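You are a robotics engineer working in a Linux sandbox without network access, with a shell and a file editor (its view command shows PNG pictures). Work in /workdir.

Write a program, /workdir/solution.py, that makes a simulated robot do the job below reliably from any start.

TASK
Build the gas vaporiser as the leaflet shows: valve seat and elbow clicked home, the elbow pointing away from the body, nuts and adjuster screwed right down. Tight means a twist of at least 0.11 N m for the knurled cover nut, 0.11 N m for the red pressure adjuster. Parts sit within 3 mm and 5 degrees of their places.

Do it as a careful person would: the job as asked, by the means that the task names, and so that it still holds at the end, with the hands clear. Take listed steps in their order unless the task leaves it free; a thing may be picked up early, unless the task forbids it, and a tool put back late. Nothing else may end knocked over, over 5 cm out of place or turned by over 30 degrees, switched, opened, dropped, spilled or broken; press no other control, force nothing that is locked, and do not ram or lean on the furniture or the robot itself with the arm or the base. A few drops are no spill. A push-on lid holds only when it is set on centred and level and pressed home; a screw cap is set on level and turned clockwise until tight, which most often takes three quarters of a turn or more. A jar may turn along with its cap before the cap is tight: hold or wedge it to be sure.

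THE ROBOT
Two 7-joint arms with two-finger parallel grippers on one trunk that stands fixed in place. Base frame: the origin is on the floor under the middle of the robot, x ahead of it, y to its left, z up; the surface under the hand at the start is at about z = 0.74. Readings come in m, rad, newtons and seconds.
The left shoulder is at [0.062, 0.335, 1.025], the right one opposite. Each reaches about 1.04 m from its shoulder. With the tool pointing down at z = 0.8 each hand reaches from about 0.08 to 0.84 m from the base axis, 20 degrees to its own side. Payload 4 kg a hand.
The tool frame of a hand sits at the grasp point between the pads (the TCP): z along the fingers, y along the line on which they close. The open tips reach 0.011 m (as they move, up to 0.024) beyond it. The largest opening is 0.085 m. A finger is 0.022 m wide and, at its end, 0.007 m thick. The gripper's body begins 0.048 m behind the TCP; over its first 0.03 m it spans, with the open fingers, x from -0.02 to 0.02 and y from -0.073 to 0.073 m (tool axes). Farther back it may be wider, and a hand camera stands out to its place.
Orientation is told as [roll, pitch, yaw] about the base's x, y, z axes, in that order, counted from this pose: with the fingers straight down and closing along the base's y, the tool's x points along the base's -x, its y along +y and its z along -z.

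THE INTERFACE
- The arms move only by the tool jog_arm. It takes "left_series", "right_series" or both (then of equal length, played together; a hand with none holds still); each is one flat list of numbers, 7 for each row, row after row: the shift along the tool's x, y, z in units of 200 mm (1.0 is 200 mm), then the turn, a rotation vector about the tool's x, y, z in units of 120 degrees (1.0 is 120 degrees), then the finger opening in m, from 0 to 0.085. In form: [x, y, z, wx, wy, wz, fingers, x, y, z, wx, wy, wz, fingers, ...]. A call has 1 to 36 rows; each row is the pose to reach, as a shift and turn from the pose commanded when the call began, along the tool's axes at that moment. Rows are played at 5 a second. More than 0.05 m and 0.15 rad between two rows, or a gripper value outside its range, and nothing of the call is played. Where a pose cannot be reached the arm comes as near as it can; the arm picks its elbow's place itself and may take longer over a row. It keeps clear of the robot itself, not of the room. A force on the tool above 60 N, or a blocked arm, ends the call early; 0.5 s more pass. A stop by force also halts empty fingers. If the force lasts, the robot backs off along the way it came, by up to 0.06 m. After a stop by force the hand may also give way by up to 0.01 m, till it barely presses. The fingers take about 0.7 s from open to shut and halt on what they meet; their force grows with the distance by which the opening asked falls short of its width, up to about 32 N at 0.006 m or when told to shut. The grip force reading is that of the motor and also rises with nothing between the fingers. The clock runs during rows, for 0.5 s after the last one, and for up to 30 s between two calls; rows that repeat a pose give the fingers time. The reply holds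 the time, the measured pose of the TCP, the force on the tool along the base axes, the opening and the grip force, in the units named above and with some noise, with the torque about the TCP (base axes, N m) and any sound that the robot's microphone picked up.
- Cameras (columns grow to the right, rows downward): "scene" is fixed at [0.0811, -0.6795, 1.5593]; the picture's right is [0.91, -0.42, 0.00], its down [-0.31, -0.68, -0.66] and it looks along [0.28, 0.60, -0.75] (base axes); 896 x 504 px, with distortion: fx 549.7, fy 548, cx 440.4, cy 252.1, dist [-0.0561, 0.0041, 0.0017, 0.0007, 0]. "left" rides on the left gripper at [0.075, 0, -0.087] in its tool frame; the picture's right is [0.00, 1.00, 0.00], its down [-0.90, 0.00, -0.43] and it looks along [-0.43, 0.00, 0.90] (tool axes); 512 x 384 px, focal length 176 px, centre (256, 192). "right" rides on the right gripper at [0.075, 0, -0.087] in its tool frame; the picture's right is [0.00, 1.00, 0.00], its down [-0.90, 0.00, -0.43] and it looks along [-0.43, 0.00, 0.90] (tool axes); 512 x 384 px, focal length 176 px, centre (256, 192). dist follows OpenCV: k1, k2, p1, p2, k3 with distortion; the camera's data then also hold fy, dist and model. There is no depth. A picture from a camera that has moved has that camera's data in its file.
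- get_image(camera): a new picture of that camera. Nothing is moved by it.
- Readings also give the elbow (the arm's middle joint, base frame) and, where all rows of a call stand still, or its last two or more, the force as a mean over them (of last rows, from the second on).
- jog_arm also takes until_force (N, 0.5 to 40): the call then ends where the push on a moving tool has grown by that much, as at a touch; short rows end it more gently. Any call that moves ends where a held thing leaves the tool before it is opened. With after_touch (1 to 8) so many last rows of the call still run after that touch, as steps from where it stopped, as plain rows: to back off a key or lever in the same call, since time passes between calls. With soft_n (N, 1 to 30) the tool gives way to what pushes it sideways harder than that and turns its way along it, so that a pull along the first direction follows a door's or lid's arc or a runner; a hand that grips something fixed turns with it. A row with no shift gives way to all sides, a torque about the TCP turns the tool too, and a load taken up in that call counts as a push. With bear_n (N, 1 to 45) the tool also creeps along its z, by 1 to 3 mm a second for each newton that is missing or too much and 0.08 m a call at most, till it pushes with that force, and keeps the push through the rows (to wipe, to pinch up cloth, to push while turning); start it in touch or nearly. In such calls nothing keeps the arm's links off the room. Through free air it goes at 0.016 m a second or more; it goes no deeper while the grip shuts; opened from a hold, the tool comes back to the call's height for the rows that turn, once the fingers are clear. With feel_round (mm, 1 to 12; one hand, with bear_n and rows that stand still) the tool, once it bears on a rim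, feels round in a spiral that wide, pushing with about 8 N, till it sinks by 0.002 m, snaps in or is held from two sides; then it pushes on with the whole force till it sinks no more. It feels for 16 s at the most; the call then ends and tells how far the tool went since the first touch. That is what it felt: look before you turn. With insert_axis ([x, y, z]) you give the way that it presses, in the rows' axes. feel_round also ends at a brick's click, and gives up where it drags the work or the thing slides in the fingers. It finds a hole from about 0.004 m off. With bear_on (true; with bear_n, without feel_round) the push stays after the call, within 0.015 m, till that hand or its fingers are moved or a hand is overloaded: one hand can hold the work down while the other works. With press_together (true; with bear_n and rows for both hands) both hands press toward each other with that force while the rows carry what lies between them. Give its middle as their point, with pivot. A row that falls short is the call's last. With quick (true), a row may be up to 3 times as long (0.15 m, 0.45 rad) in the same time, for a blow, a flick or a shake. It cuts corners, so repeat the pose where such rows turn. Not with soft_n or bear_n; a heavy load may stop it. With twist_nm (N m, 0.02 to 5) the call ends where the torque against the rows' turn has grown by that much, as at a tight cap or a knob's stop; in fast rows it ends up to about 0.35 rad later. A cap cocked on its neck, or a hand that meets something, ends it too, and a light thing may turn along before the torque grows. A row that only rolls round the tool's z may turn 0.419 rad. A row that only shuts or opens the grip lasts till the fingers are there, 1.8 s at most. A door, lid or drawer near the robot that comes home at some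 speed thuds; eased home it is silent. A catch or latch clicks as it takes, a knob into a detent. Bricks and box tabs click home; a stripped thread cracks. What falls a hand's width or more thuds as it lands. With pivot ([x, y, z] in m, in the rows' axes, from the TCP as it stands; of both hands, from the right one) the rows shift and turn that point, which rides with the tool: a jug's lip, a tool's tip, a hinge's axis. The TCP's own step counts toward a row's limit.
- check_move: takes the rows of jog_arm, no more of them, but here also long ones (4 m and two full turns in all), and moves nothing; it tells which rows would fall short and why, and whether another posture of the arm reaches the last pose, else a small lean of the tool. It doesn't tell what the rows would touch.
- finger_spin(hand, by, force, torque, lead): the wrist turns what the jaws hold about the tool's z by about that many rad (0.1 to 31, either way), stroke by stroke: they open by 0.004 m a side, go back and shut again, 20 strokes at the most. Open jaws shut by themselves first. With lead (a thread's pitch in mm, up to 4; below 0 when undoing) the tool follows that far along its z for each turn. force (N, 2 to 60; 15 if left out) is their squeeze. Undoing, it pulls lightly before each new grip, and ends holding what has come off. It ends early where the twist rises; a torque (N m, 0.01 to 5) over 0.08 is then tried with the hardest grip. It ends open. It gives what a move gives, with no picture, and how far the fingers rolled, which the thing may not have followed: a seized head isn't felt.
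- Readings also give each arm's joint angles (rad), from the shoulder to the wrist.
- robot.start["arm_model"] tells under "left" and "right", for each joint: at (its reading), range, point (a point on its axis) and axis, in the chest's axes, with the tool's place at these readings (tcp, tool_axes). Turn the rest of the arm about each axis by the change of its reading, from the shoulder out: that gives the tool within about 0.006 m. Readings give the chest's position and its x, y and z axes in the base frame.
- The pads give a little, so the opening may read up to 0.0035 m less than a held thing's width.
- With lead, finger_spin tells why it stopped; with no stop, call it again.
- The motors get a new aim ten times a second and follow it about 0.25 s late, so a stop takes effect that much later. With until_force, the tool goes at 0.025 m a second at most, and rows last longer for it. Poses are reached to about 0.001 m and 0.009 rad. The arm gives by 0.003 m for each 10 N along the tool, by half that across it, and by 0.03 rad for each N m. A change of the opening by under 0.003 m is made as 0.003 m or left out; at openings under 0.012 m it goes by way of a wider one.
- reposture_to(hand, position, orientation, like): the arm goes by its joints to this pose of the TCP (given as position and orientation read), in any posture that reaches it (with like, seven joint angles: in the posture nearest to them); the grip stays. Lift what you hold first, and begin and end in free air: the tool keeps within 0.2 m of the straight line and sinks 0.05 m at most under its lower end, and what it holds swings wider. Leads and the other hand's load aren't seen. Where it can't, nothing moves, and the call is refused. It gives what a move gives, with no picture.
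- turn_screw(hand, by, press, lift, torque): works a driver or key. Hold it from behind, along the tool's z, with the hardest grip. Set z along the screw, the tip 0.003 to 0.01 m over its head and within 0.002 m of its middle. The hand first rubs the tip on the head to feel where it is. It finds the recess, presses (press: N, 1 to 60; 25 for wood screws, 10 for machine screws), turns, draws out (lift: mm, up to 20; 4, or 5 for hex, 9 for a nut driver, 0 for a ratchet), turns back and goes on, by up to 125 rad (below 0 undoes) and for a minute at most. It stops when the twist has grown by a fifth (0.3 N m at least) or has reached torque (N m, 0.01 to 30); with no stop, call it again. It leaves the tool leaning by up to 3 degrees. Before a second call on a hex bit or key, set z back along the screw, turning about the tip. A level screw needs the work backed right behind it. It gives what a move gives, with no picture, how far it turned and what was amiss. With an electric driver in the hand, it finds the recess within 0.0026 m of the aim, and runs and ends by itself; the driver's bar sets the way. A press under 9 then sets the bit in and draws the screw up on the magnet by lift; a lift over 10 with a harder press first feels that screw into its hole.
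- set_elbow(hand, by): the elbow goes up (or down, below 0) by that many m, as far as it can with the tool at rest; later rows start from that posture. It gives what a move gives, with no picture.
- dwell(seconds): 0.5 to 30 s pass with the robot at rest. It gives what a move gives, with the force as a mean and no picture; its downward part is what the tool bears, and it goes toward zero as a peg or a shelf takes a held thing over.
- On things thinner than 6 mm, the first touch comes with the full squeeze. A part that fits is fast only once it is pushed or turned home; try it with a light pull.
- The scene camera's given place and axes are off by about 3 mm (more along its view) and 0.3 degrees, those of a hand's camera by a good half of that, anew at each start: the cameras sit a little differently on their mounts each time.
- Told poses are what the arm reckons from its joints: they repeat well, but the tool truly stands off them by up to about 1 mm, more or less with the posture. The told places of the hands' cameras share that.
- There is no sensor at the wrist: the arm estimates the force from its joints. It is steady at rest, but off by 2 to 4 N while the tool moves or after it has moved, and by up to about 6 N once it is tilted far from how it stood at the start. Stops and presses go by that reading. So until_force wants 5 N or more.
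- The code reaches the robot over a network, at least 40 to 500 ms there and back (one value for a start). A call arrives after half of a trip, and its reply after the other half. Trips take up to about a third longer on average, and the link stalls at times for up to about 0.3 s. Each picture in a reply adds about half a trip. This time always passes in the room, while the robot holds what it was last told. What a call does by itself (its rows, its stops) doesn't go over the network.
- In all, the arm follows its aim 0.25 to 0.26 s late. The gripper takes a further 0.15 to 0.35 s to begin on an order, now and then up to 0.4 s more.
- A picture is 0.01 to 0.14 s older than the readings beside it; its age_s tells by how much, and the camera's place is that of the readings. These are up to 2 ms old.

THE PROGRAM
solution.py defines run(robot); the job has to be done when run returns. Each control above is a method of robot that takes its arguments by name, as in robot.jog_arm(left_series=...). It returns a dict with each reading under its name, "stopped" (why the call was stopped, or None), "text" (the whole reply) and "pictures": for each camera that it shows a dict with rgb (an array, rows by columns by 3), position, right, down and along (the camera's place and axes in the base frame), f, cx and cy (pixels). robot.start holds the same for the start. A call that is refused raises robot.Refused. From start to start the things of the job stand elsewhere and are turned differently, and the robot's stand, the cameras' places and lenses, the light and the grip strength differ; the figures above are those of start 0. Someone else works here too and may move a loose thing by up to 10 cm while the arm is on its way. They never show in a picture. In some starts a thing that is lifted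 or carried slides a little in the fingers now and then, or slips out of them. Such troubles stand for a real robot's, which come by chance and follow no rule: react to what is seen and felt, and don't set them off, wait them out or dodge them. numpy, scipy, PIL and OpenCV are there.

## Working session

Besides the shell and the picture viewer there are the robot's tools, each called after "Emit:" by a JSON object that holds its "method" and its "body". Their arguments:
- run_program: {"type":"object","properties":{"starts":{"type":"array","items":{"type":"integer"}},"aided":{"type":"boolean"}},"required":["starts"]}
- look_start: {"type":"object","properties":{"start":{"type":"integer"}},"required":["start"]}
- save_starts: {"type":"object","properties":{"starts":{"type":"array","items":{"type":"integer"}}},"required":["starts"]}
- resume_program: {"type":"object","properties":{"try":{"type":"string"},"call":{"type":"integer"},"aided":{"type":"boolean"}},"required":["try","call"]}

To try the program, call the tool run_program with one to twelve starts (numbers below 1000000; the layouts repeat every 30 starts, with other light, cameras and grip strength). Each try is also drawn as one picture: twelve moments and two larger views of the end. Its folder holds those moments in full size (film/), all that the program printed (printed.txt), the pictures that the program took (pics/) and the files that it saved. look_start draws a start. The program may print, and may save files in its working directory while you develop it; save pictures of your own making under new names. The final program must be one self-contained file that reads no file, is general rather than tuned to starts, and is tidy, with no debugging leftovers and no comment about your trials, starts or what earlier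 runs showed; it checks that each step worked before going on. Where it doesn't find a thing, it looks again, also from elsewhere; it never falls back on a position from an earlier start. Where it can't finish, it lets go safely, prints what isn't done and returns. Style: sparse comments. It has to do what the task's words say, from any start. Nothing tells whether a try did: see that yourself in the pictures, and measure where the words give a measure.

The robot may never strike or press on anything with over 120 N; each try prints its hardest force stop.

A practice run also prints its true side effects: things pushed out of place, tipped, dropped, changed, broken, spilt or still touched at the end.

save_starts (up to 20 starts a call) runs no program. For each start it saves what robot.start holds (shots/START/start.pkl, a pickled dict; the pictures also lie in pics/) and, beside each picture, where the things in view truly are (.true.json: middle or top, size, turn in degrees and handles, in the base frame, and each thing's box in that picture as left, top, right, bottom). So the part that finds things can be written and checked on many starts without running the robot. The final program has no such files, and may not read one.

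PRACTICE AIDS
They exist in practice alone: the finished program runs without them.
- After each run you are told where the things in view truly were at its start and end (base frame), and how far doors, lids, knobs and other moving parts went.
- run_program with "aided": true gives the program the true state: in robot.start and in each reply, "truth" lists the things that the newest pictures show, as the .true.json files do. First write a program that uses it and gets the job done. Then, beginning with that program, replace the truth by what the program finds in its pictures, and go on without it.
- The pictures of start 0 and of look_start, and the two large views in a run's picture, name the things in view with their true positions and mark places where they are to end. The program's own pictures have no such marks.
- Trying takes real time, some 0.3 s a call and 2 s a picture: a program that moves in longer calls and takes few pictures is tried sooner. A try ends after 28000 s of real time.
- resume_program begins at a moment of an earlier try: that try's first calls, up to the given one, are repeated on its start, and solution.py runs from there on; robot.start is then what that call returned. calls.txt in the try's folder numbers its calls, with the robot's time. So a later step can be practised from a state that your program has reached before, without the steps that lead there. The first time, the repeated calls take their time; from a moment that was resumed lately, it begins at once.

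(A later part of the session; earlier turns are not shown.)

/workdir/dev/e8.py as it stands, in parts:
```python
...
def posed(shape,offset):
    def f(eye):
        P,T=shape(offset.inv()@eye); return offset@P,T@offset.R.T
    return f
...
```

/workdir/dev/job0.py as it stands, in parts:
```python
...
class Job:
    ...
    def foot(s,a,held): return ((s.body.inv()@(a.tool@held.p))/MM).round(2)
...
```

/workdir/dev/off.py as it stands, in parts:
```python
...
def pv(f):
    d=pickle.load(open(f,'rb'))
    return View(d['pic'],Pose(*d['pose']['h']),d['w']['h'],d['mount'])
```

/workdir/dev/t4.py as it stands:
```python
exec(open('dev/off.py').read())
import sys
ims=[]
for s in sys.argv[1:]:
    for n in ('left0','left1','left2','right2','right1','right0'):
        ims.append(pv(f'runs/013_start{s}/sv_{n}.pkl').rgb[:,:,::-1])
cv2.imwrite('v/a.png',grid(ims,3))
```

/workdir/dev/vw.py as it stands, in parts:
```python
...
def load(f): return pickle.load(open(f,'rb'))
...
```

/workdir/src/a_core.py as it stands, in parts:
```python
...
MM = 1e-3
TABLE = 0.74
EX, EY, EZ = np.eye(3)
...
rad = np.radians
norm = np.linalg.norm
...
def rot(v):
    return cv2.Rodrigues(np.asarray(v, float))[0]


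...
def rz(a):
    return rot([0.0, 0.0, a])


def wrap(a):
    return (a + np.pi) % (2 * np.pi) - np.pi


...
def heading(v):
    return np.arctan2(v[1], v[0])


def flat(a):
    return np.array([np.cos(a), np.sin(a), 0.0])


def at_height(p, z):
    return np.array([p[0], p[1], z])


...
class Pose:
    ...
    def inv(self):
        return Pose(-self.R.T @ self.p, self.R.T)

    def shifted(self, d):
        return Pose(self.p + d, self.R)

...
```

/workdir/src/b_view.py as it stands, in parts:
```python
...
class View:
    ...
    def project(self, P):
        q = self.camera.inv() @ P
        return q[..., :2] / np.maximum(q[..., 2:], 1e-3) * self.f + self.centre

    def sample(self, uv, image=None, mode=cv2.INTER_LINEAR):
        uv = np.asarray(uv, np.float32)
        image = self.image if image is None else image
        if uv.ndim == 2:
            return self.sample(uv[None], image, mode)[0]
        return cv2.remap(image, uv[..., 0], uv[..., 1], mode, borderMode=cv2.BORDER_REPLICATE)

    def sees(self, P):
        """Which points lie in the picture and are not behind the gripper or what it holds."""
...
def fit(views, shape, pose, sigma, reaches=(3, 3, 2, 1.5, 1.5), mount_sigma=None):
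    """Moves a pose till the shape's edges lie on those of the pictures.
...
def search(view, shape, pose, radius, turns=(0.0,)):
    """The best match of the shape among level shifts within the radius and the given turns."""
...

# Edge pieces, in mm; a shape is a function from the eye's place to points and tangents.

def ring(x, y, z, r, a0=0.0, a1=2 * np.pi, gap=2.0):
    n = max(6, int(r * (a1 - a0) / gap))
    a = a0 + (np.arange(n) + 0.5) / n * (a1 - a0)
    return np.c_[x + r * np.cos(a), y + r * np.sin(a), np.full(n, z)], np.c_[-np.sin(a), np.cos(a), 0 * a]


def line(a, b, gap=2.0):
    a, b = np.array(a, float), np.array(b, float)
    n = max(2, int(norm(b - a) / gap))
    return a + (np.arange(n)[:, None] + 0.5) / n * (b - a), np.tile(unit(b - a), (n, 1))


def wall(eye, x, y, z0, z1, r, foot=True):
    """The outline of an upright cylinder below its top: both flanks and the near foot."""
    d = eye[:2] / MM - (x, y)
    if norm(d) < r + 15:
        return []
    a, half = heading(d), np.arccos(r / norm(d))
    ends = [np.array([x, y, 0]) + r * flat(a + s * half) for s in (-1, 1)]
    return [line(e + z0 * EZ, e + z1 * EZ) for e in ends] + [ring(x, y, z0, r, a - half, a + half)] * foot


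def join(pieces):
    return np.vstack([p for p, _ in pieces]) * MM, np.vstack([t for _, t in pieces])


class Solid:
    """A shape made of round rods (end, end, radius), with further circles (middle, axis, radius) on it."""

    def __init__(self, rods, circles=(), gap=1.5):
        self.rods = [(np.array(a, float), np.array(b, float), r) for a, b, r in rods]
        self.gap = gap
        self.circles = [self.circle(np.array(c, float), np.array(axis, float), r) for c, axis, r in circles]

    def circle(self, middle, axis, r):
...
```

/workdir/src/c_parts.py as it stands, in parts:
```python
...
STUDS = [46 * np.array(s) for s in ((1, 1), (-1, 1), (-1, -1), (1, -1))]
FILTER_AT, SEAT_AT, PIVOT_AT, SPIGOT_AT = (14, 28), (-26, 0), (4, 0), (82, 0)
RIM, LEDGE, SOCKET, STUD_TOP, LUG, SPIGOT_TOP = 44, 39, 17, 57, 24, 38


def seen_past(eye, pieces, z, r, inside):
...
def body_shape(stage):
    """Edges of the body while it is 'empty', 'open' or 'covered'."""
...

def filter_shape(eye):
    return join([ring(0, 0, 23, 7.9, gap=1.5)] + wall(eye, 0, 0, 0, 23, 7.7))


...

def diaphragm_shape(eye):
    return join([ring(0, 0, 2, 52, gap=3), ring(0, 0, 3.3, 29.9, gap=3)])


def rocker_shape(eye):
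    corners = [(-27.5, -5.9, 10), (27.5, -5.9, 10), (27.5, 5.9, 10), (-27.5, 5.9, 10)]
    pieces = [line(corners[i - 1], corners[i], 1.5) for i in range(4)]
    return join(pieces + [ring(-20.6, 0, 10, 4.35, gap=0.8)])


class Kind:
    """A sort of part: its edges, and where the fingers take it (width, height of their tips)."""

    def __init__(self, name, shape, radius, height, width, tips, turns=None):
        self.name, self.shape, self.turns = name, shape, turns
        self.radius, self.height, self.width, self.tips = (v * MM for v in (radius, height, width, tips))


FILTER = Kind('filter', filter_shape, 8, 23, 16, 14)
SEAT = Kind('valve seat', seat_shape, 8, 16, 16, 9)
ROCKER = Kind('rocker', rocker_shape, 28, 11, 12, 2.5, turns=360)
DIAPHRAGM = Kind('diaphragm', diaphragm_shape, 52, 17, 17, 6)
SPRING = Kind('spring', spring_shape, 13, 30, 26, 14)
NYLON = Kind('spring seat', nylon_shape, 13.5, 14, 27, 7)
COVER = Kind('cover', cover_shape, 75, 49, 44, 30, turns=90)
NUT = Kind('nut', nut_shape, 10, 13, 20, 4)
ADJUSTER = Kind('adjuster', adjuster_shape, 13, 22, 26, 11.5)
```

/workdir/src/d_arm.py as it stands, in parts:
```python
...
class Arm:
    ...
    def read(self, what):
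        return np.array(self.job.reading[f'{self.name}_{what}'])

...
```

View /workdir/v/a.png

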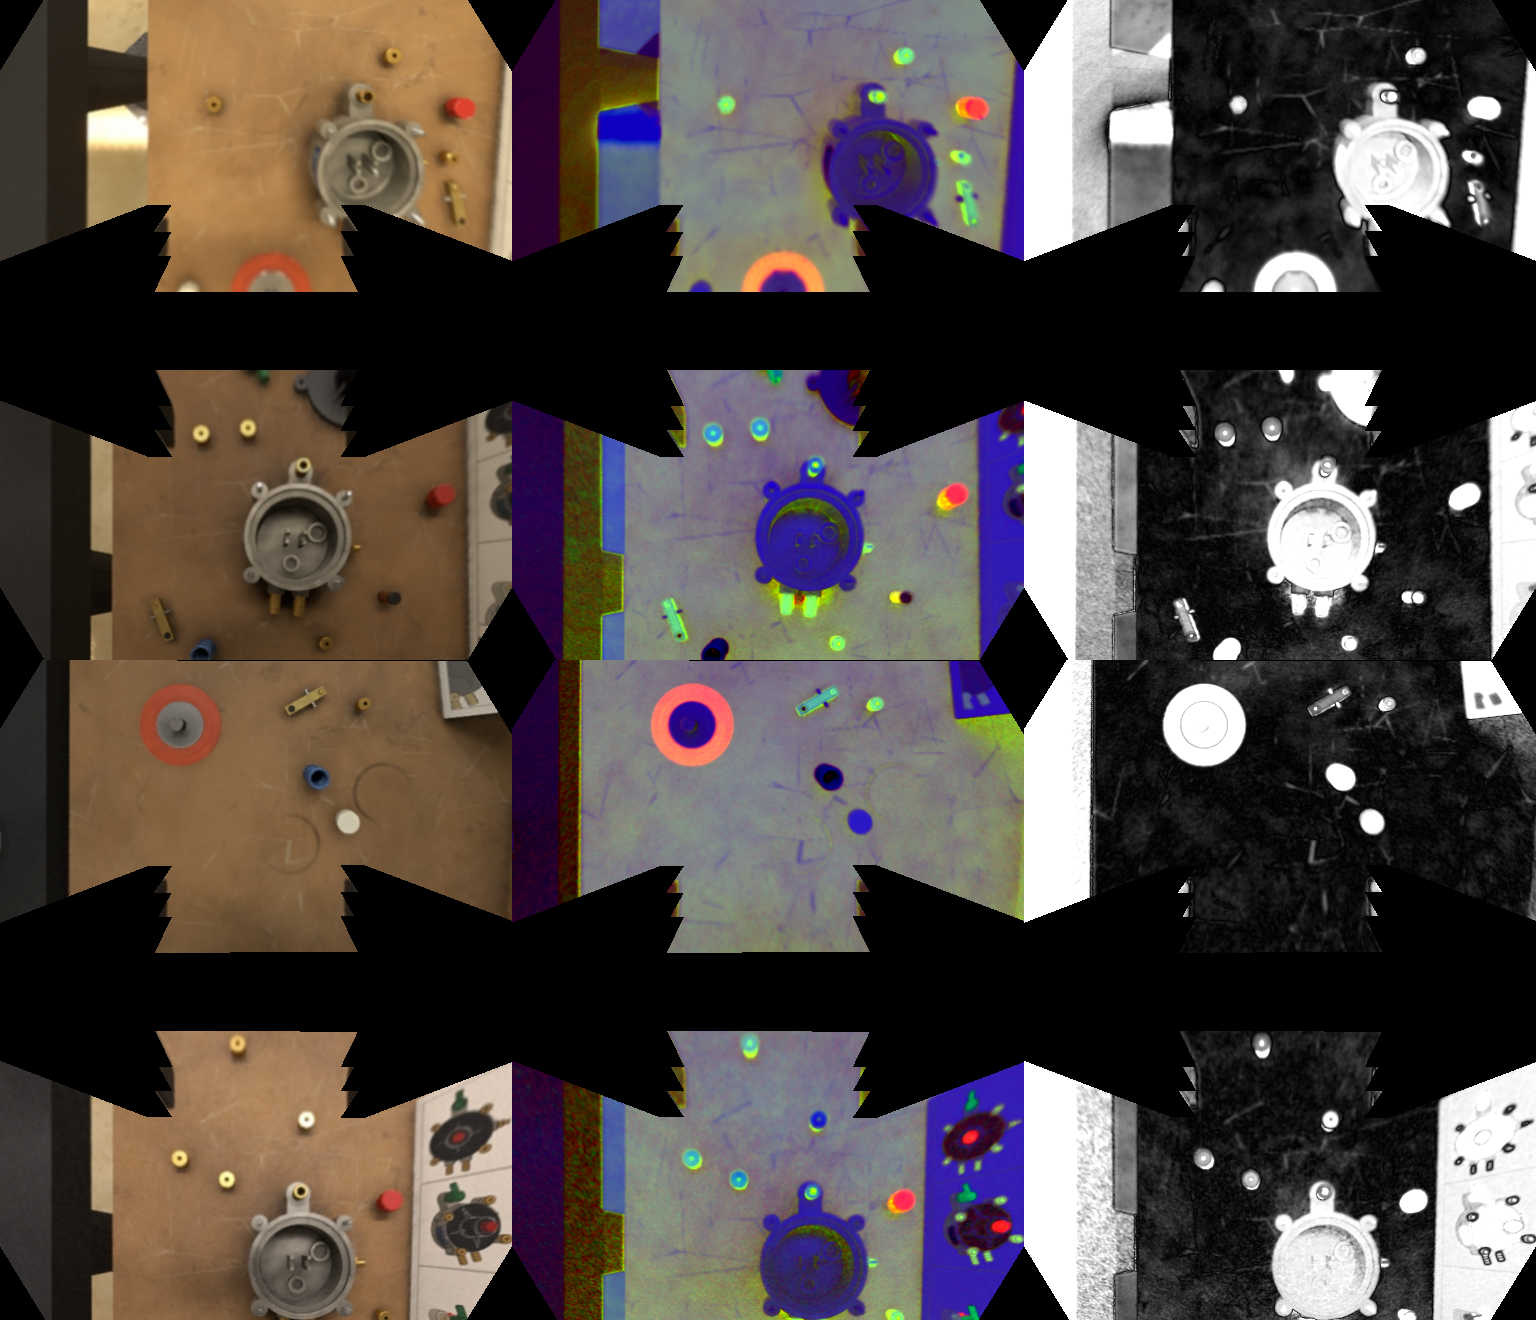

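```bash
cd /workdir && cp -r src src_old && python - <<'EOF'
s=open('src/b_view.py').read()
s=s.replace('''    def sample(self, uv, image=None, mode=cv2.INTER_LINEAR):
        uv = np.asarray(uv, np.float32)
        image = self.image if image is None else image
        if uv.ndim == 2:
            return self.sample(uv[None], image, mode)[0]
        return cv2.remap(image, uv[..., 0], uv[..., 1], mode, borderMode=cv2.BORDER_REPLICATE)
''','''    def cast(self, uv, z=TABLE):
        """Where the lines of sight of pixels meet a height."""
        camera = self.camera
        ray = (uv - self.centre) / self.f @ camera.R[:, :2].T + camera.R[:, 2]
        return camera.p + ray * (z - camera.p[2]) / np.minimum(ray[..., 2:], -0.05)

    def sample(self, uv, mode=cv2.INTER_LINEAR):
        uv = np.asarray(uv, np.float32)
        if uv.ndim == 2:
            return self.sample(uv[None], mode)[0]
        return cv2.remap(self.image, uv[..., 0], uv[..., 1], mode, borderMode=cv2.BORDER_REPLICATE)
''')
s=s.replace('''# Edge pieces, in mm;''','''# Colours as they differ from the table's: log red/green, log green/blue, log brightness.
PALETTE = {'white': (-0.22, -0.25, 0.65), 'grey': (-0.2, -0.24, -0.1), 'dark': (-0.2, -0.3, -0.8),
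           'brass': (-0.03, 0.28, -0.1), 'glint': (-0.13, 0.05, 0.6), 'bronze': (0.25, 0.15, -0.7),
           'red': (0.7, -0.1, -0.4), 'green': (-0.7, 0.1, 0.0), 'blue': (-0.55, -0.7, -1.0)}


class Patches:
    """Splits a picture into bare table and the patches that differ from it."""

    def __init__(self, view):
        self.view = view
        rows, columns = np.indices(view.rgb.shape[:2])
        self.spot = view.cast(np.dstack([columns, rows]))
        far = norm(self.spot - view.camera.p, axis=2) / (view.camera.p[2] - TABLE)
        self.seen = view.sees(self.spot) & (far < 2.2)
        red, green, blue = np.log(cv2.GaussianBlur(view.image, (0, 0), 0.7) + 6).transpose(2, 0, 1)
        tint = np.dstack([red - green, green - blue, green])
        wood = self.seen & (far < 1.5) & (self.spot[..., 0] > 0.3) & (np.abs(self.spot[..., 1]) < 0.65)
        if wood.sum() < 2000:
            wood = self.seen
        table = np.array([0.28, 0.4, np.median(green)])
        for within in (0.22, 0.1):
            like = wood & (norm(tint[..., :2] - table[:2], axis=2) < within)
            table = np.median(tint[like], axis=0) if like.any() else table
        tint -= table
        self.colour = np.argmin([norm((tint - c) * (1, 1, 0.25), axis=2) for c in PALETTE.values()], axis=0)
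        around = cv2.medianBlur(np.uint8(np.clip(green * 40, 0, 255)), 51) / 40
        odd = (norm(tint[..., :2], axis=2) > 0.1) | (green - around > 0.3)
        self.odd = ndimage.binary_opening(ndimage.binary_closing(odd), np.ones((3, 3))) & self.seen

    def has(self, names):
        return np.isin(self.colour, [list(PALETTE).index(name) for name in names.split()]) & self.odd

    def split(self, mask):
        """For each connected patch: its pixels, its area on the table and whether all of it is in view."""
        labels, count = ndimage.label(mask)
        cut = set(labels[ndimage.binary_dilation(~self.seen)])
        for label in np.flatnonzero(np.bincount(labels.ravel())[1:] > 25) + 1:
            rows, columns = np.nonzero(labels == label)
            area = cv2.contourArea(hull(self.spot[rows, columns, :2]))
            yield (rows, columns), area, label not in cut

    def share(self, mask, P):
        """The share of the visible points that fall on the mask; None if few are visible."""
        ok = self.view.sees(P)
        u, v = np.round(self.view.project(P[ok])).astype(int).T
        return float(mask[v, u].mean()) if ok.mean() > 0.7 else None


def hull(points):
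    return cv2.convexHull(np.float32(points))


def middle(outline):
    m = cv2.moments(outline)
    return np.array([m['m10'], m['m01']]) / max(m['m00'], 1e-9)


def overlap(a, b):
    common = cv2.intersectConvexConvex(a, b)[0]
    return common / max(cv2.contourArea(a) + cv2.contourArea(b) - common, 1e-9)


# Edge pieces, in mm;''')
s=s.replace('''def wall(eye, x, y, z0, z1, r, foot=True):
    """The outline of an upright cylinder below its top: both flanks and the near foot."""
    d = eye[:2] / MM - (x, y)
    if norm(d) < r + 15:
        return []
    a, half = heading(d), np.arccos(r / norm(d))
    ends = [np.array([x, y, 0]) + r * flat(a + s * half) for s in (-1, 1)]
    return [line(e + z0 * EZ, e + z1 * EZ) for e in ends] + [ring(x, y, z0, r, a - half, a + half)] * foot


''','')
s=s.replace('''class Solid:''','''def posed(shape, offset):
    def moved(eye):
        P, T = shape(offset.inv() @ eye)
        return offset @ P, T @ offset.R.T
    return moved


class Solid:''')
open('src/b_view.py','w').write(s)
s=open('src/c_parts.py').read()
s=s[:s.index('def filter_shape')]+'''def diaphragm_shape(eye):
    return join([ring(0, 0, 2, 52, gap=3), ring(0, 0, 3.3, 29.9, gap=3)])


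def rocker_shape(eye):
    corners = [(-27.5, -5.9, 10), (27.5, -5.9, 10), (27.5, 5.9, 10), (-27.5, 5.9, 10)]
    pieces = [line(corners[i - 1], corners[i], 1.5) for i in range(4)]
    return join(pieces + [ring(-20.6, 0, 10, 4.35, gap=0.8)])


def turned(*steps, rings=(), rods=(), circles=()):
    """A lathe-turned solid from its steps (foot, top, radius) and further rings (height, radius)."""
    rings = [(z, r) for z0, z1, r in steps for z in (z0, z1)] + list(rings)
    return Solid([((0, 0, z0), (0, 0, z1), r) for z0, z1, r in steps] + list(rods),
                 [((0, 0, z), EZ, r) for z, r in rings] + list(circles))


class Kind:
    """A sort of part: its edges, colours and size, and where the fingers take it (width, height of their tips).

    period is the turn after which it looks the same (None: round). It may be found upright, on its
    side or upside down; each posture is the part's pose over the spot on the table under its middle."""

    def __init__(self, name, shape, colours, radius, height, width, tips, period=None, rolls=True):
        self.name, self.shape, self.colours, self.period = name, shape, colours, period
        self.radius, self.height, self.width, self.tips = (v * MM for v in (radius, height, width, tips))
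        self.postures = [('upright', Pose((0, 0, 0)))]
        if rolls:
            self.postures.append(('inverted', Pose((0, 0, self.height), rot(np.pi * EX))))
            for side in (1, -1) if period else (1,):
                R = rot(rad(9) * EY * bool(period)) @ rot(side * np.pi / 2 * EX)
                self.postures.append(('lying', Pose(self.width / 2 * EZ - self.height / 2 * R[:, 2], R)))


BRASS = 'brass glint white'
BARB_AT, BARB_TIP = 21.7, 36
FILTER = Kind('filter', turned((0, 23, 7.8)), 'dark grey bronze', 8, 23, 16, 14)
SEAT = Kind('valve seat', turned((0, 7, 6), (7, 15.6, 7.8), rings=[(16, 2.15), (0, 2.15)]), BRASS, 8, 16, 16, 9)
ROCKER = Kind('rocker', rocker_shape, BRASS, 28, 11, 12, 2.5, period=360, rolls=False)
DIAPHRAGM = Kind('diaphragm', diaphragm_shape, 'red', 52, 17, 17, 6, rolls=False)
SPRING = Kind('spring', turned((1.5, 28, 12.9)), 'blue', 13, 30, 26, 14)
NYLON = Kind('spring seat', turned((0, 6, 8.5), (6, 13.2, 13.5)), 'white grey', 13.5, 14, 27, 7)
COVER = Kind('cover', cover_shape, 'dark grey', 75, 49, 44, 30, period=90, rolls=False)
NUT = Kind('nut', turned((0, 3.3, 7.5), (3.3, 12.8, 9.8), rings=[(13, 2.95), (0, 2.95)]), BRASS, 10, 13, 20, 4)
ADJUSTER = Kind('adjuster', turned((0, 9, 7), (9, 21.3, 12.85)), 'red', 13, 22, 26, 11.5)
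ELBOW = Kind('elbow', turned((0, 28.5, 12.9), rings=[(0, 9.3), (32, 9)],
                             rods=[((0, 0, BARB_AT), (BARB_TIP, 0, BARB_AT), 6.1)],
                             circles=[((x, 0, BARB_AT), EX, r)
                                      for x, r in ((18.5, 6.4), (24.7, 6.4), (31, 6.4), (BARB_TIP, 4.8))]),
             'green', 37, 32, 26, 14, period=360)
KINDS = [FILTER, SEAT, ROCKER, DIAPHRAGM, SPRING, NYLON, COVER, NUT, ADJUSTER, ELBOW]
'''
open('src/c_parts.py','w').write(s)
EOF
cat > src/e_bench.py <<'EOF'


# ---------------------------------------------------------------- what is on the bench

class Thing:
    """A loose part as one picture showed it."""

    def __init__(self, kind, posture, spot, offset, score, distance):
        self.kind, self.posture, self.score, self.distance = kind, posture, score, distance
        self.p, self.pose = spot.p, spot @ offset

    @property
    def cylinders(self):
        kind = self.kind
        if kind is COVER:
            return [(*self.p[:2], kind.radius, 0.015), (*self.p[:2], 0.04, 0.025), (*self.p[:2], 0.023, kind.height)]
        if kind is ROCKER:
            return [(*(self.pose @ (x, 0, 0))[:2], 0.013, kind.height) for x in (-0.017, 0, 0.017)]
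        if kind is ELBOW:
            return [(*(self.pose @ (x, 0, z))[:2], 0.017, kind.height) for x, z in ((0, 0.016), (0.022, 0.021))]
        if self.posture == 'lying':
            return [(*self.p[:2], np.hypot(kind.radius, kind.height / 2), kind.width)]
        return [(*self.p[:2], kind.radius, kind.height)]


def match(view, patch, kind, posture, offset):
    """Fits one posture of a part to a patch's outline; returns a Thing or None."""
    shape = posed(kind.shape, offset)
    period = 360 if posture == 'lying' else kind.period
    centre = middle(patch)
    start = at_height(view.cast(centre, TABLE + min(kind.height, kind.width) / 2), TABLE)

    def outline(pose):
        return hull(view.project(pose @ shape(pose.inv() @ view.camera.p)[0]))

    guesses = []
    for yaw in rad(np.arange(0, period, 10)) if period else [0.0]:
        pose = Pose(start, rz(yaw))
        pose = pose.shifted(view.cast(centre) - view.cast(middle(outline(pose))))
        guesses.append((overlap(outline(pose), patch), yaw, pose))
    guesses.sort(key=lambda guess: -guess[0])
    opposite = [guess for guess in guesses if abs(wrap(guess[1] - guesses[0][1])) > rad(100)]
    best = None
    for cover, _, pose in guesses[:1] + opposite[:1]:
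        if cover < 0.45:
            continue
        turns = rad(np.arange(-12, 13, 3)) if period else (0.0,)
        pose, _ = search(view, shape, pose, 0.003 + 0.12 * kind.radius, turns)
        pose, share = fit([view], shape, pose, [3e-3, 3e-3, 0, 0, 0, 0.1 * bool(period)], (2.5, 2, 1.5, 1.5))
        score = share * overlap(outline(pose), patch)
        if best is None or score > best.score:
            best = Thing(kind, posture, pose, offset, score, norm(pose.p - view.camera.p))
    return best


class Bench:
    """What is known of the table: the body, the loose parts and the leaflet."""

    def __init__(self):
        self.body, self.leaflet = None, None
        self.stage, self.top = 'empty', STUD_TOP * MM
        self.things, self.wanted, self.dropped = [], list(KINDS), set()

    def behind_leaflet(self, p):
        if self.leaflet is None:
            return False
        x, y, _ = self.leaflet[0].inv() @ p
        return x > 0 and abs(y) < self.leaflet[1]

    def identify(self, patches, pixels, area):
        view, (rows, columns) = patches.view, pixels
        patch = hull(np.c_[columns, rows])
        found = []
        for kind in self.wanted:
            footprint = np.pi * kind.radius * (kind.radius if kind.period != 360 else kind.width / 2)
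            if 0.5 < area / footprint < 4.5 and patches.has(kind.colours)[pixels].mean() > 0.3:
                for posture, offset in kind.postures:
                    thing = match(view, patch, kind, posture, offset)
                    if thing:
                        usual = posture == 'upright' or kind is ELBOW or kind in self.dropped
                        found.append((thing.score * (1 if usual else 0.7), thing))
        return max(found, key=lambda pair: pair[0])[1] if found else None

    def notice(self, patches):
        """Brings the list of loose parts up to date with a picture."""
        view = patches.view
        around = np.array([(x, y, 0.003) for x in (-0.004, 0, 0.004) for y in (-0.004, 0, 0.004)])
        self.things = [thing for thing in self.things if norm(thing.p - view.camera.p) > 0.4
                       or patches.share(patches.odd, thing.p + around) != 0]
        for pixels, area, whole in patches.split(patches.odd):
            centre = patches.spot[pixels].mean(0)
            if not whole or not 1e-4 < area < 0.03 or self.behind_leaflet(centre) or self.on_body(centre):
                continue
            new = self.identify(patches, pixels, area)
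            if new is None or new.score < 0.2:
                continue
            same = [old for old in self.things if norm(old.p - new.p) < 0.016]
            if not any(norm(old.p - new.p) < 0.006 and old.score / old.distance > 1.2 * new.score / new.distance
                       for old in same):
                self.things = [old for old in self.things if old not in same] + [new]

    def on_body(self, p):
        return self.body is not None and any(norm(p[:2] - c[:2]) < c[2] for c in self.body_cylinders())

    def find_body(self, pictures):
        """Looks for the body's rim in every large patch, then for the way it is turned."""
        shape, covered = body_shape(self.stage), self.stage == 'covered'
        rim = join([ring(0, 0, RIM + 8.3 * covered, 58 - 0.5 * covered, gap=4)])
        best, best_score = None, 0.25
        for patches in pictures:
            view = patches.view
            for (rows, columns), area, _ in patches.split(patches.odd):
                centre = view.cast(np.array([columns.mean(), rows.mean()]), TABLE + RIM * MM)
                if not 0.008 < area < 0.05 or self.behind_leaflet(centre):
                    continue
                pose, _ = search(view, lambda eye: rim, Pose(at_height(centre, TABLE)), 0.035)
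                pose, _ = search(view, shape, pose, 0.002, rad(np.arange(0, 360, 2.5)))
                pose, share = fit([view], shape, pose, [3e-3, 3e-3, 0, 0, 0, 0.05])
                in_view = view.sees(pose @ shape(pose.inv() @ view.camera.p)[0]).mean()
                if share * in_view > best_score and view.sees(pose @ (np.r_[SPIGOT_AT, SPIGOT_TOP] * MM)):
                    best, best_score = pose, share * in_view
        return best

    def find_leaflet(self, pictures):
        """The leaflet's foot is the nearest long straight edge with paper beyond it and table before it."""
        points = [np.zeros((0, 3))]
        for patches in pictures:
            paper = patches.has('white grey')
            for pixels, area, _ in patches.split(paper):
                P = patches.spot[pixels]
                P = P[patches.view.sees(P - 0.006 * EX) & (P[:, 0] > 0.5)]
                if area > 0.002 and len(P):
                    u, v = np.round(patches.view.project(P - 0.006 * EX)).astype(int).T
                    points.append(P[~paper[v, u] & (~patches.odd[v, u] | patches.has('brass bronze')[v, u])])
        P = np.unique(np.round(np.vstack(points) / 0.003), axis=0) * 0.003
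        best, longest = None, 0.1
        for yaw in rad(np.arange(-40, 41)):
            x, y, _ = (P @ rz(yaw)).T
            for front in np.arange(0.4, 0.9, 0.003):
                on = np.sort(y[np.abs(x - front - 0.003) < 0.004])
                runs = np.split(on, np.flatnonzero(np.diff(on) > 0.04) + 1)
                on = max(runs, key=len)
                if len(on) and len(on) * 0.0015 > longest:
                    longest = len(on) * 0.0015
                    half = max(on[-1] - on[0], 2 * LEAFLET_WIDTH - (on[-1] - on[0])) / 2
                    best = Pose(rz(yaw) @ (front, (on[0] + on[-1]) / 2, TABLE), rz(yaw)), half
        return best

    def body_cylinders(self):
        plate = 50 if self.stage == 'covered' else RIM
        local = [(0, 0, 60, plate), (0, 0, 24, self.top / MM), (0, 0, 40, min(self.top / MM, 68)),
                 (*SPIGOT_AT, 15, SPIGOT_TOP), (-72, 0, 28, 32), (0, 68, 14, 32)]
        local += [(*s, 11, 70 if self.stage == 'covered' else STUD_TOP) for s in STUDS]
        return [(*(self.body @ (x * MM, y * MM, 0))[:2], r * MM, h * MM) for x, y, r, h in local]

    def clearance(self, centres, radii, ignore=None):
        """The least gap between some spheres and the things on the table."""
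        cylinders = [c for thing in self.things if thing is not ignore for c in thing.cylinders]
        cylinders += self.body_cylinders() if self.body is not None else []
        gap = 1.0
        if cylinders:
            c = np.array(cylinders)
            aside = norm(centres[..., None, :2] - c[:, :2], axis=-1) - c[:, 2]
            above = centres[..., None, 2] - TABLE - c[:, 3]
            outside = np.hypot(np.maximum(aside, 0), np.maximum(above, 0))
            gap = (outside + np.minimum(np.maximum(aside, above), 0) - radii[:, None]).min()
        if self.leaflet is not None:
            x, y, z = np.moveaxis(self.leaflet[0].inv() @ centres, -1, 0)
            gaps = [(LEAFLET_LEAN * z - x) / np.hypot(1, LEAFLET_LEAN), np.abs(y) - self.leaflet[1], z - LEAFLET_HEIGHT]
            gap = min(gap, (np.max(gaps, axis=0) - radii).min())
        return float(gap)
EOF
python - <<'EOF'
s=open('/workdir/src/c_parts.py').read()
s=s.replace("RIM, LEDGE, SOCKET, STUD_TOP, LUG, SPIGOT_TOP = 44, 39, 17, 57, 24, 38\n","RIM, LEDGE, SOCKET, STUD_TOP, LUG, SPIGOT_TOP = 44, 39, 17, 57, 24, 38\nLEAFLET_WIDTH, LEAFLET_HEIGHT, LEAFLET_LEAN = 0.42, 0.27, 0.5\n")
open('/workdir/src/c_parts.py','w').write(s)
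EOF
cat > dev/t7.py <<'EOF'
exec(open('dev/off.py').read())
import time
NAMES={'filter':'bronze filter thimble','valve seat':'brass valve seat','rocker':'valve rocker','diaphragm':'orange bossed diaphragm','spring':'blue main spring','spring seat':'nylon spring seat','cover':'black tower cover','nut':'knurled cover nut','adjuster':'red pressure adjuster','elbow':'green outlet elbow'}
for d in sorted(glob.glob(sys.argv[1])):
    t0=time.time()
    T=json.load(open(d+'/truth0.json'))
    fs=sorted(glob.glob(d+'/sv_*.pkl'))
    for f in fs:
        for t in json.load(open(f[:-3]+'json')):
            if not any(u['name']==t['name'] and norm(np.array(u['centre'])-t['centre'])<0.01 for u in T): T.append(t)
    P=[Patches(pv(f)) for f in fs]; t1=time.time()
    b=Bench(); b.leaflet=b.find_leaflet(P); t2=time.time(); b.body=b.find_body(P); t3=time.time()
    for p in P: b.notice(p)
    print(d,np.round(np.diff([t0,t1,t2,t3,time.time()]),1))
    tb=[t for t in T if 'body' in t['name']][0]; tl=[t for t in T if 'leaflet' in t['name']]
    if b.body is None: print('  NO BODY')
    else: print('  body err',((b.body@[0.003,0.0115,0]-tb['centre'])[:2]/MM).round(1),round(np.degrees(wrap(b.body.yaw-rad(tb['yaw']))),1),end='')
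    if b.leaflet is None: print('  NO LEAFLET',tl and tl[0]['centre'])
    else: print('  leaflet',tl and ((b.leaflet[0].inv()@tl[0]['centre'])[:2]).round(3),round(np.degrees(b.leaflet[0].yaw)),tl and tl[0]['yaw']+90,round(b.leaflet[1],3))
    out=[]
    for th in b.things:
        m=[t for t in T if t['name']==NAMES[th.kind.name] and norm(th.p[:2]-t['centre'][:2])<0.02]
        if m: T.remove(m[0]); out.append(f"{th.kind.name[:6]}{'' if th.posture=='upright' else ':'+th.posture} {th.score:.2f}"+(f" y{np.degrees(wrap((th.pose.yaw-rad(m[0]['yaw']))*360/th.kind.period))*th.kind.period/360:.0f}" if th.kind.period else ''))
        else: print('  FALSE',th.kind.name,th.posture,th.p.round(3),round(th.score,2))
    print('  ',' | '.join(out))
    for t in T:
        if t['name'] in NAMES.values(): print('  MISSED',t['name'],t['centre'])
EOF
python dev/t7.py 'runs/013_*'
```

```text
runs/013_start10 [1.3 0.4 3.1 4.5]
  body err [-1.8  2.4] -0.2  leaflet [ 0.097 -0.001] 5 4.0 0.212
   spring 0.56 | filter 0.48 | diaphr 0.93 | spring 0.68 | valve  0.58 | rocker 0.35 y180 | nut 0.72 | nut 0.74 | elbow:lying 0.58 y0 | adjust 0.56 | nut 0.58 | nut 0.74
  MISSED black tower cover [0.723, -0.227, 0.764]
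runs/013_start11 [1.4 0.3 2.2 5. ]
  body err [-2.3  0.5] 0.5  leaflet [] 1 [] 0.33
   spring 0.81 | rocker 0.59 y0 | diaphr 0.86 | valve  0.66 | filter 0.75 | elbow:lying 0.62 y-1 | nut 0.81 | adjust 0.57 | nut 0.69 | nut 0.66 | nut 0.71
  MISSED blue main spring [0.737, 0.01, 0.755]
  MISSED black tower cover [0.692, -0.354, 0.764]
runs/013_start12 [1.2 0.5 2.8 5.2]
  body err [1.  1.6] 0.4  leaflet [ 0.094 -0.002] -1 0.0 0.215
   diaphr 0.93 | spring 0.86 | spring 0.65 | cover 0.76 y0 | elbow:lying 0.50 y0 | nut 0.83 | nut 0.82 | valve  0.64 | rocker 0.53 y1 | filter 0.76 | adjust 0.63 | nut 0.67 | nut 0.79
runs/013_start2 [1.2 0.5 2.5 5.3]
  body err [0.1 0.3] 0.2  leaflet [0.094 0.   ] 2 2.0 0.212
   rocker 0.56 y0 | diaphr 0.94 | filter 0.86 | spring 0.60 | spring 0.82 | valve  0.70 | cover 0.85 y-0 | nut 0.69 | elbow:lying 0.54 y1 | adjust 0.63 | nut 0.77 | nut 0.77 | nut 0.80
runs/013_start4 [1.3 0.5 2.5 5.6]
  body err [-0.1  2.1] -0.2  leaflet [0.097 0.002] 1 1.0 0.213
   valve  0.64 | rocker 0.55 y-0 | spring 0.89 | filter 0.71 | cover 0.72 y-0 | nut 0.73 | nut 0.71 | elbow:lying 0.56 y-1 | spring 0.52 | nut 0.75 | adjust 0.71 | nut 0.76
  MISSED orange bossed diaphragm [0.616, 0.333, 0.749]
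runs/013_start5 [1.2 0.4 4.7 3.8]
  body err [-1.1  4.1] -0.2  leaflet [ 0.095 -0.004] -6 -6.0 0.214
   filter 0.73 | diaphr 0.91 | rocker 0.58 y0 | valve  0.75 | spring 0.61 | spring 0.81 | adjust 0.72 | cover 0.79 y-1 | nut 0.75 | nut 0.77 | elbow:lying 0.46 y-1 | nut 0.77 | nut 0.80
runs/013_start6 [1.2 0.4 2.6 3.8]
  NO BODY
  leaflet [ 0.093 -0.004] -7 -7.0 0.215
   spring 0.61 | filter 0.69 | rocker 0.53 y-0 | valve  0.78 | spring 0.77 | diaphr 0.82 | adjust 0.69 | nut 0.76 | elbow:lying 0.56 y0 | nut 0.76 | nut 0.77 | nut 0.80
  MISSED black tower cover [0.676, -0.169, 0.764]
runs/013_start7 [0.9 0.4 3.8 5.2]
  body err [-0.4  0.2] 0.3  leaflet [0.097 0.002] -1 0.0 0.21
   filter 0.79 | rocker 0.59 y-0 | spring 0.74 | spring 0.53 | valve  0.90 | diaphr 0.91 | elbow:lying 0.65 y-0 | adjust 0.73 | nut 0.61 | nut 0.80 | nut 0.88 | nut 0.86
  MISSED black tower cover [0.52, -0.107, 0.764]
runs/013_start8 [1.3 0.5 2.4 4.2]
  body err [-1.   1.2] 0.0  leaflet [0.095 0.002] -3 -2.0 0.21
   diaphr 0.93 | filter 0.83 | valve  0.78 | spring 0.81 | spring 0.71 | rocker 0.55 y1 | elbow:lying 0.56 y0 | cover 0.84 y0 | nut 0.76 | nut 0.72 | nut 0.77 | nut 0.85
  MISSED red pressure adjuster [0.647, 0.018, 0.751]
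runs/013_start9 [1.2 0.5 5.  3.8]
  body err [-1.4  3.2] 0.2  leaflet [ 0.097 -0.   ] 1 1.0 0.218
   spring 0.77 | diaphr 0.96 | valve  0.69 | filter 0.82 | rocker 0.54 y0 | spring 0.68 | nut 0.77 | adjust 0.70 | nut 0.73 | elbow 0.75 y-1 | nut 0.70 | nut 0.78
  MISSED black tower cover [0.52, -0.133, 0.764]
```

```bash
cd /workdir && python - <<'EOF'
s=open('src/e_bench.py').read()
s=s.replace('''class Bench:''','''def match_round(view, pixels, shape, rim, period):
    """Finds a large round thing, which may be partly out of view, by its rim (height, radius) and then its turn."""
    edge = join([ring(0, 0, *rim, gap=4)])
    centre = view.cast(np.mean(pixels, axis=1)[::-1], TABLE + rim[0] * MM)
    pose, _ = search(view, lambda eye: edge, Pose(at_height(centre, TABLE)), 0.035)
    pose, _ = search(view, shape, pose, 0.002, rad(np.arange(0, period or 1, 2.5)))
    pose, share = fit([view], shape, pose, [3e-3, 3e-3, 0, 0, 0, 0.05 * bool(period)])
    return pose, share * view.sees(pose @ shape(pose.inv() @ view.camera.p)[0]).mean()


class Bench:''')
a=s.index('    def identify'); b=s.index('    def find_leaflet')
s=s[:a]+'''    def identify(self, patches, pixels, area, whole):
        view, (rows, columns) = patches.view, pixels
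        patch = hull(np.c_[columns, rows])
        found = []
        for kind in self.wanted:
            footprint = np.pi * kind.radius * (kind.radius if kind.period != 360 else kind.width / 2)
            if not 0.4 < area / footprint < 4.5 or patches.has(kind.colours)[pixels].mean() < 0.3:
                continue
            if kind.rim:
                pose, score = match_round(view, pixels, kind.shape, kind.rim, kind.period)
                if score > 0.45:
                    found.append((score, Thing(kind, 'upright', pose, Pose((0, 0, 0)), score, view)))
                continue
            for posture, offset in kind.postures if whole else ():
                thing = match(view, patch, kind, posture, offset)
                if thing and thing.score > 0.2:
                    usual = posture == 'upright' or kind is ELBOW or kind in self.dropped
                    found.append((thing.score * (1 if usual else 0.7), thing))
        return max(found, key=lambda pair: pair[0])[1] if found else None

    def notice(self, patches):
        """Brings the list of loose parts up to date with a picture."""
        around = np.array([(x, y, 0.003) for x in (-0.004, 0, 0.004) for y in (-0.004, 0, 0.004)])
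        self.things = [thing for thing in self.things if patches.share(~patches.bare, thing.p + around) != 0]
        for pixels, area, whole in patches.split(patches.odd):
            centre = patches.spot[pixels].mean(0)
            if not 1e-4 < area < 0.04 or self.behind_leaflet(centre) or self.on_body(centre):
                continue
            new = self.identify(patches, pixels, area, whole)
            if new is None:
                continue
            same = [old for old in self.things if norm(old.p - new.p) < 0.016]
            if not any(norm(old.p - new.p) < 0.006 and old.quality > 1.2 * new.quality for old in same):
                self.things = [old for old in self.things if old not in same] + [new]

    def on_body(self, p):
        return self.body is not None and any(norm(p[:2] - c[:2]) < c[2] for c in self.body_cylinders())

    def find_body(self, pictures):
        rim = (RIM + 8.3, 57.5) if self.stage == 'covered' else (RIM, 58)
        best, best_score = None, 0.4
        for patches in pictures:
            for pixels, area, _ in patches.split(patches.odd):
                if 0.008 < area < 0.06 and not self.behind_leaflet(patches.spot[pixels].mean(0)):
                    pose, score = match_round(patches.view, pixels, body_shape(self.stage), rim, 360)
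                    if score > best_score and patches.view.sees(pose @ (np.r_[SPIGOT_AT, SPIGOT_TOP] * MM)):
                        best, best_score = pose, score
        return best

'''+s[b:]
s=s.replace('''    def __init__(self, kind, posture, spot, offset, score, distance):
        self.kind, self.posture, self.score, self.distance = kind, posture, score, distance
        self.p, self.pose = spot.p, spot @ offset
''','''    def __init__(self, kind, posture, spot, offset, score, view):
        self.kind, self.posture, self.score, self.view = kind, posture, score, view
        self.p, self.pose = spot.p, spot @ offset
        self.quality = score / norm(spot.p - view.camera.p)
''')
s=s.replace("score, norm(pose.p - view.camera.p))\n    return best","score, view)\n    return best")
open('src/e_bench.py','w').write(s)
s=open('src/c_parts.py').read()
s=s.replace("period=None, rolls=True):\n        self.name, self.shape, self.colours, self.period = name, shape, colours, period","period=None, rim=None):\n        self.name, self.shape, self.colours, self.period, self.rim = name, shape, colours, period, rim")
s=s.replace("        if rolls:\n","        if isinstance(shape, Solid):\n")
s=s.replace("period=360, rolls=False)","period=360)").replace("52, 17, 17, 6, rolls=False)","52, 17, 17, 6, rim=(2, 52))").replace("period=90, rolls=False)","period=90, rim=(8.3, 57.5))")
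open('src/c_parts.py','w').write(s)
s=open('src/b_view.py').read()
s=s.replace("np.ones((3, 3))) & self.seen\n","np.ones((3, 3))) & self.seen\n        self.bare = self.seen & ~self.odd\n")
open('src/b_view.py','w').write(s)
EOF
python dev/t7.py 'runs/013_*' | grep -v '|'; python dev/t4.py 6 8
```

```text
runs/013_start10 [1.4 0.4 2.7 5.1]
  body err [-1.8  2.4] -0.2  leaflet [ 0.097 -0.001] 5 4.0 0.212
runs/013_start11 [1.3 0.4 1.8 5.7]
  body err [-2.3  0.5] 0.5  leaflet [] 1 [] 0.33
  FALSE filter lying [ 0.519 -0.119  0.74 ] 0.22
  MISSED blue main spring [0.737, 0.01, 0.755]
runs/013_start12 [1.5 0.5 2.3 5.7]
  body err [1.  1.6] 0.4  leaflet [ 0.094 -0.002] -1 0.0 0.215
runs/013_start2 [1.2 0.4 2.4 5.1]
  body err [0.1 0.3] 0.2  leaflet [0.094 0.   ] 2 2.0 0.212
runs/013_start4 [1.3 0.5 2.3 5.7]
  body err [-0.1  2.1] -0.2  leaflet [0.097 0.002] 1 1.0 0.213
runs/013_start5 [1.2 0.4 5.4 4.7]
  body err [-1.1  4.1] -0.2  leaflet [ 0.095 -0.004] -6 -6.0 0.214
runs/013_start6 [1.2 0.4 2.9 5. ]
  NO BODY
  leaflet [ 0.093 -0.004] -7 -7.0 0.215
runs/013_start7 [1.3 0.4 4.2 6.1]
  body err [-0.4  0.2] 0.3  leaflet [0.097 0.002] -1 0.0 0.21
runs/013_start8 [1.2 0.5 1.9 4.7]
  body err [-1.   1.2] 0.0  leaflet [0.095 0.002] -3 -2.0 0.21
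  MISSED red pressure adjuster [0.647, 0.018, 0.751]
runs/013_start9 [1.1 0.5 5.5 4.6]
  body err [-1.4  3.2] 0.2  leaflet [ 0.097 -0.   ] 1 1.0 0.218
```

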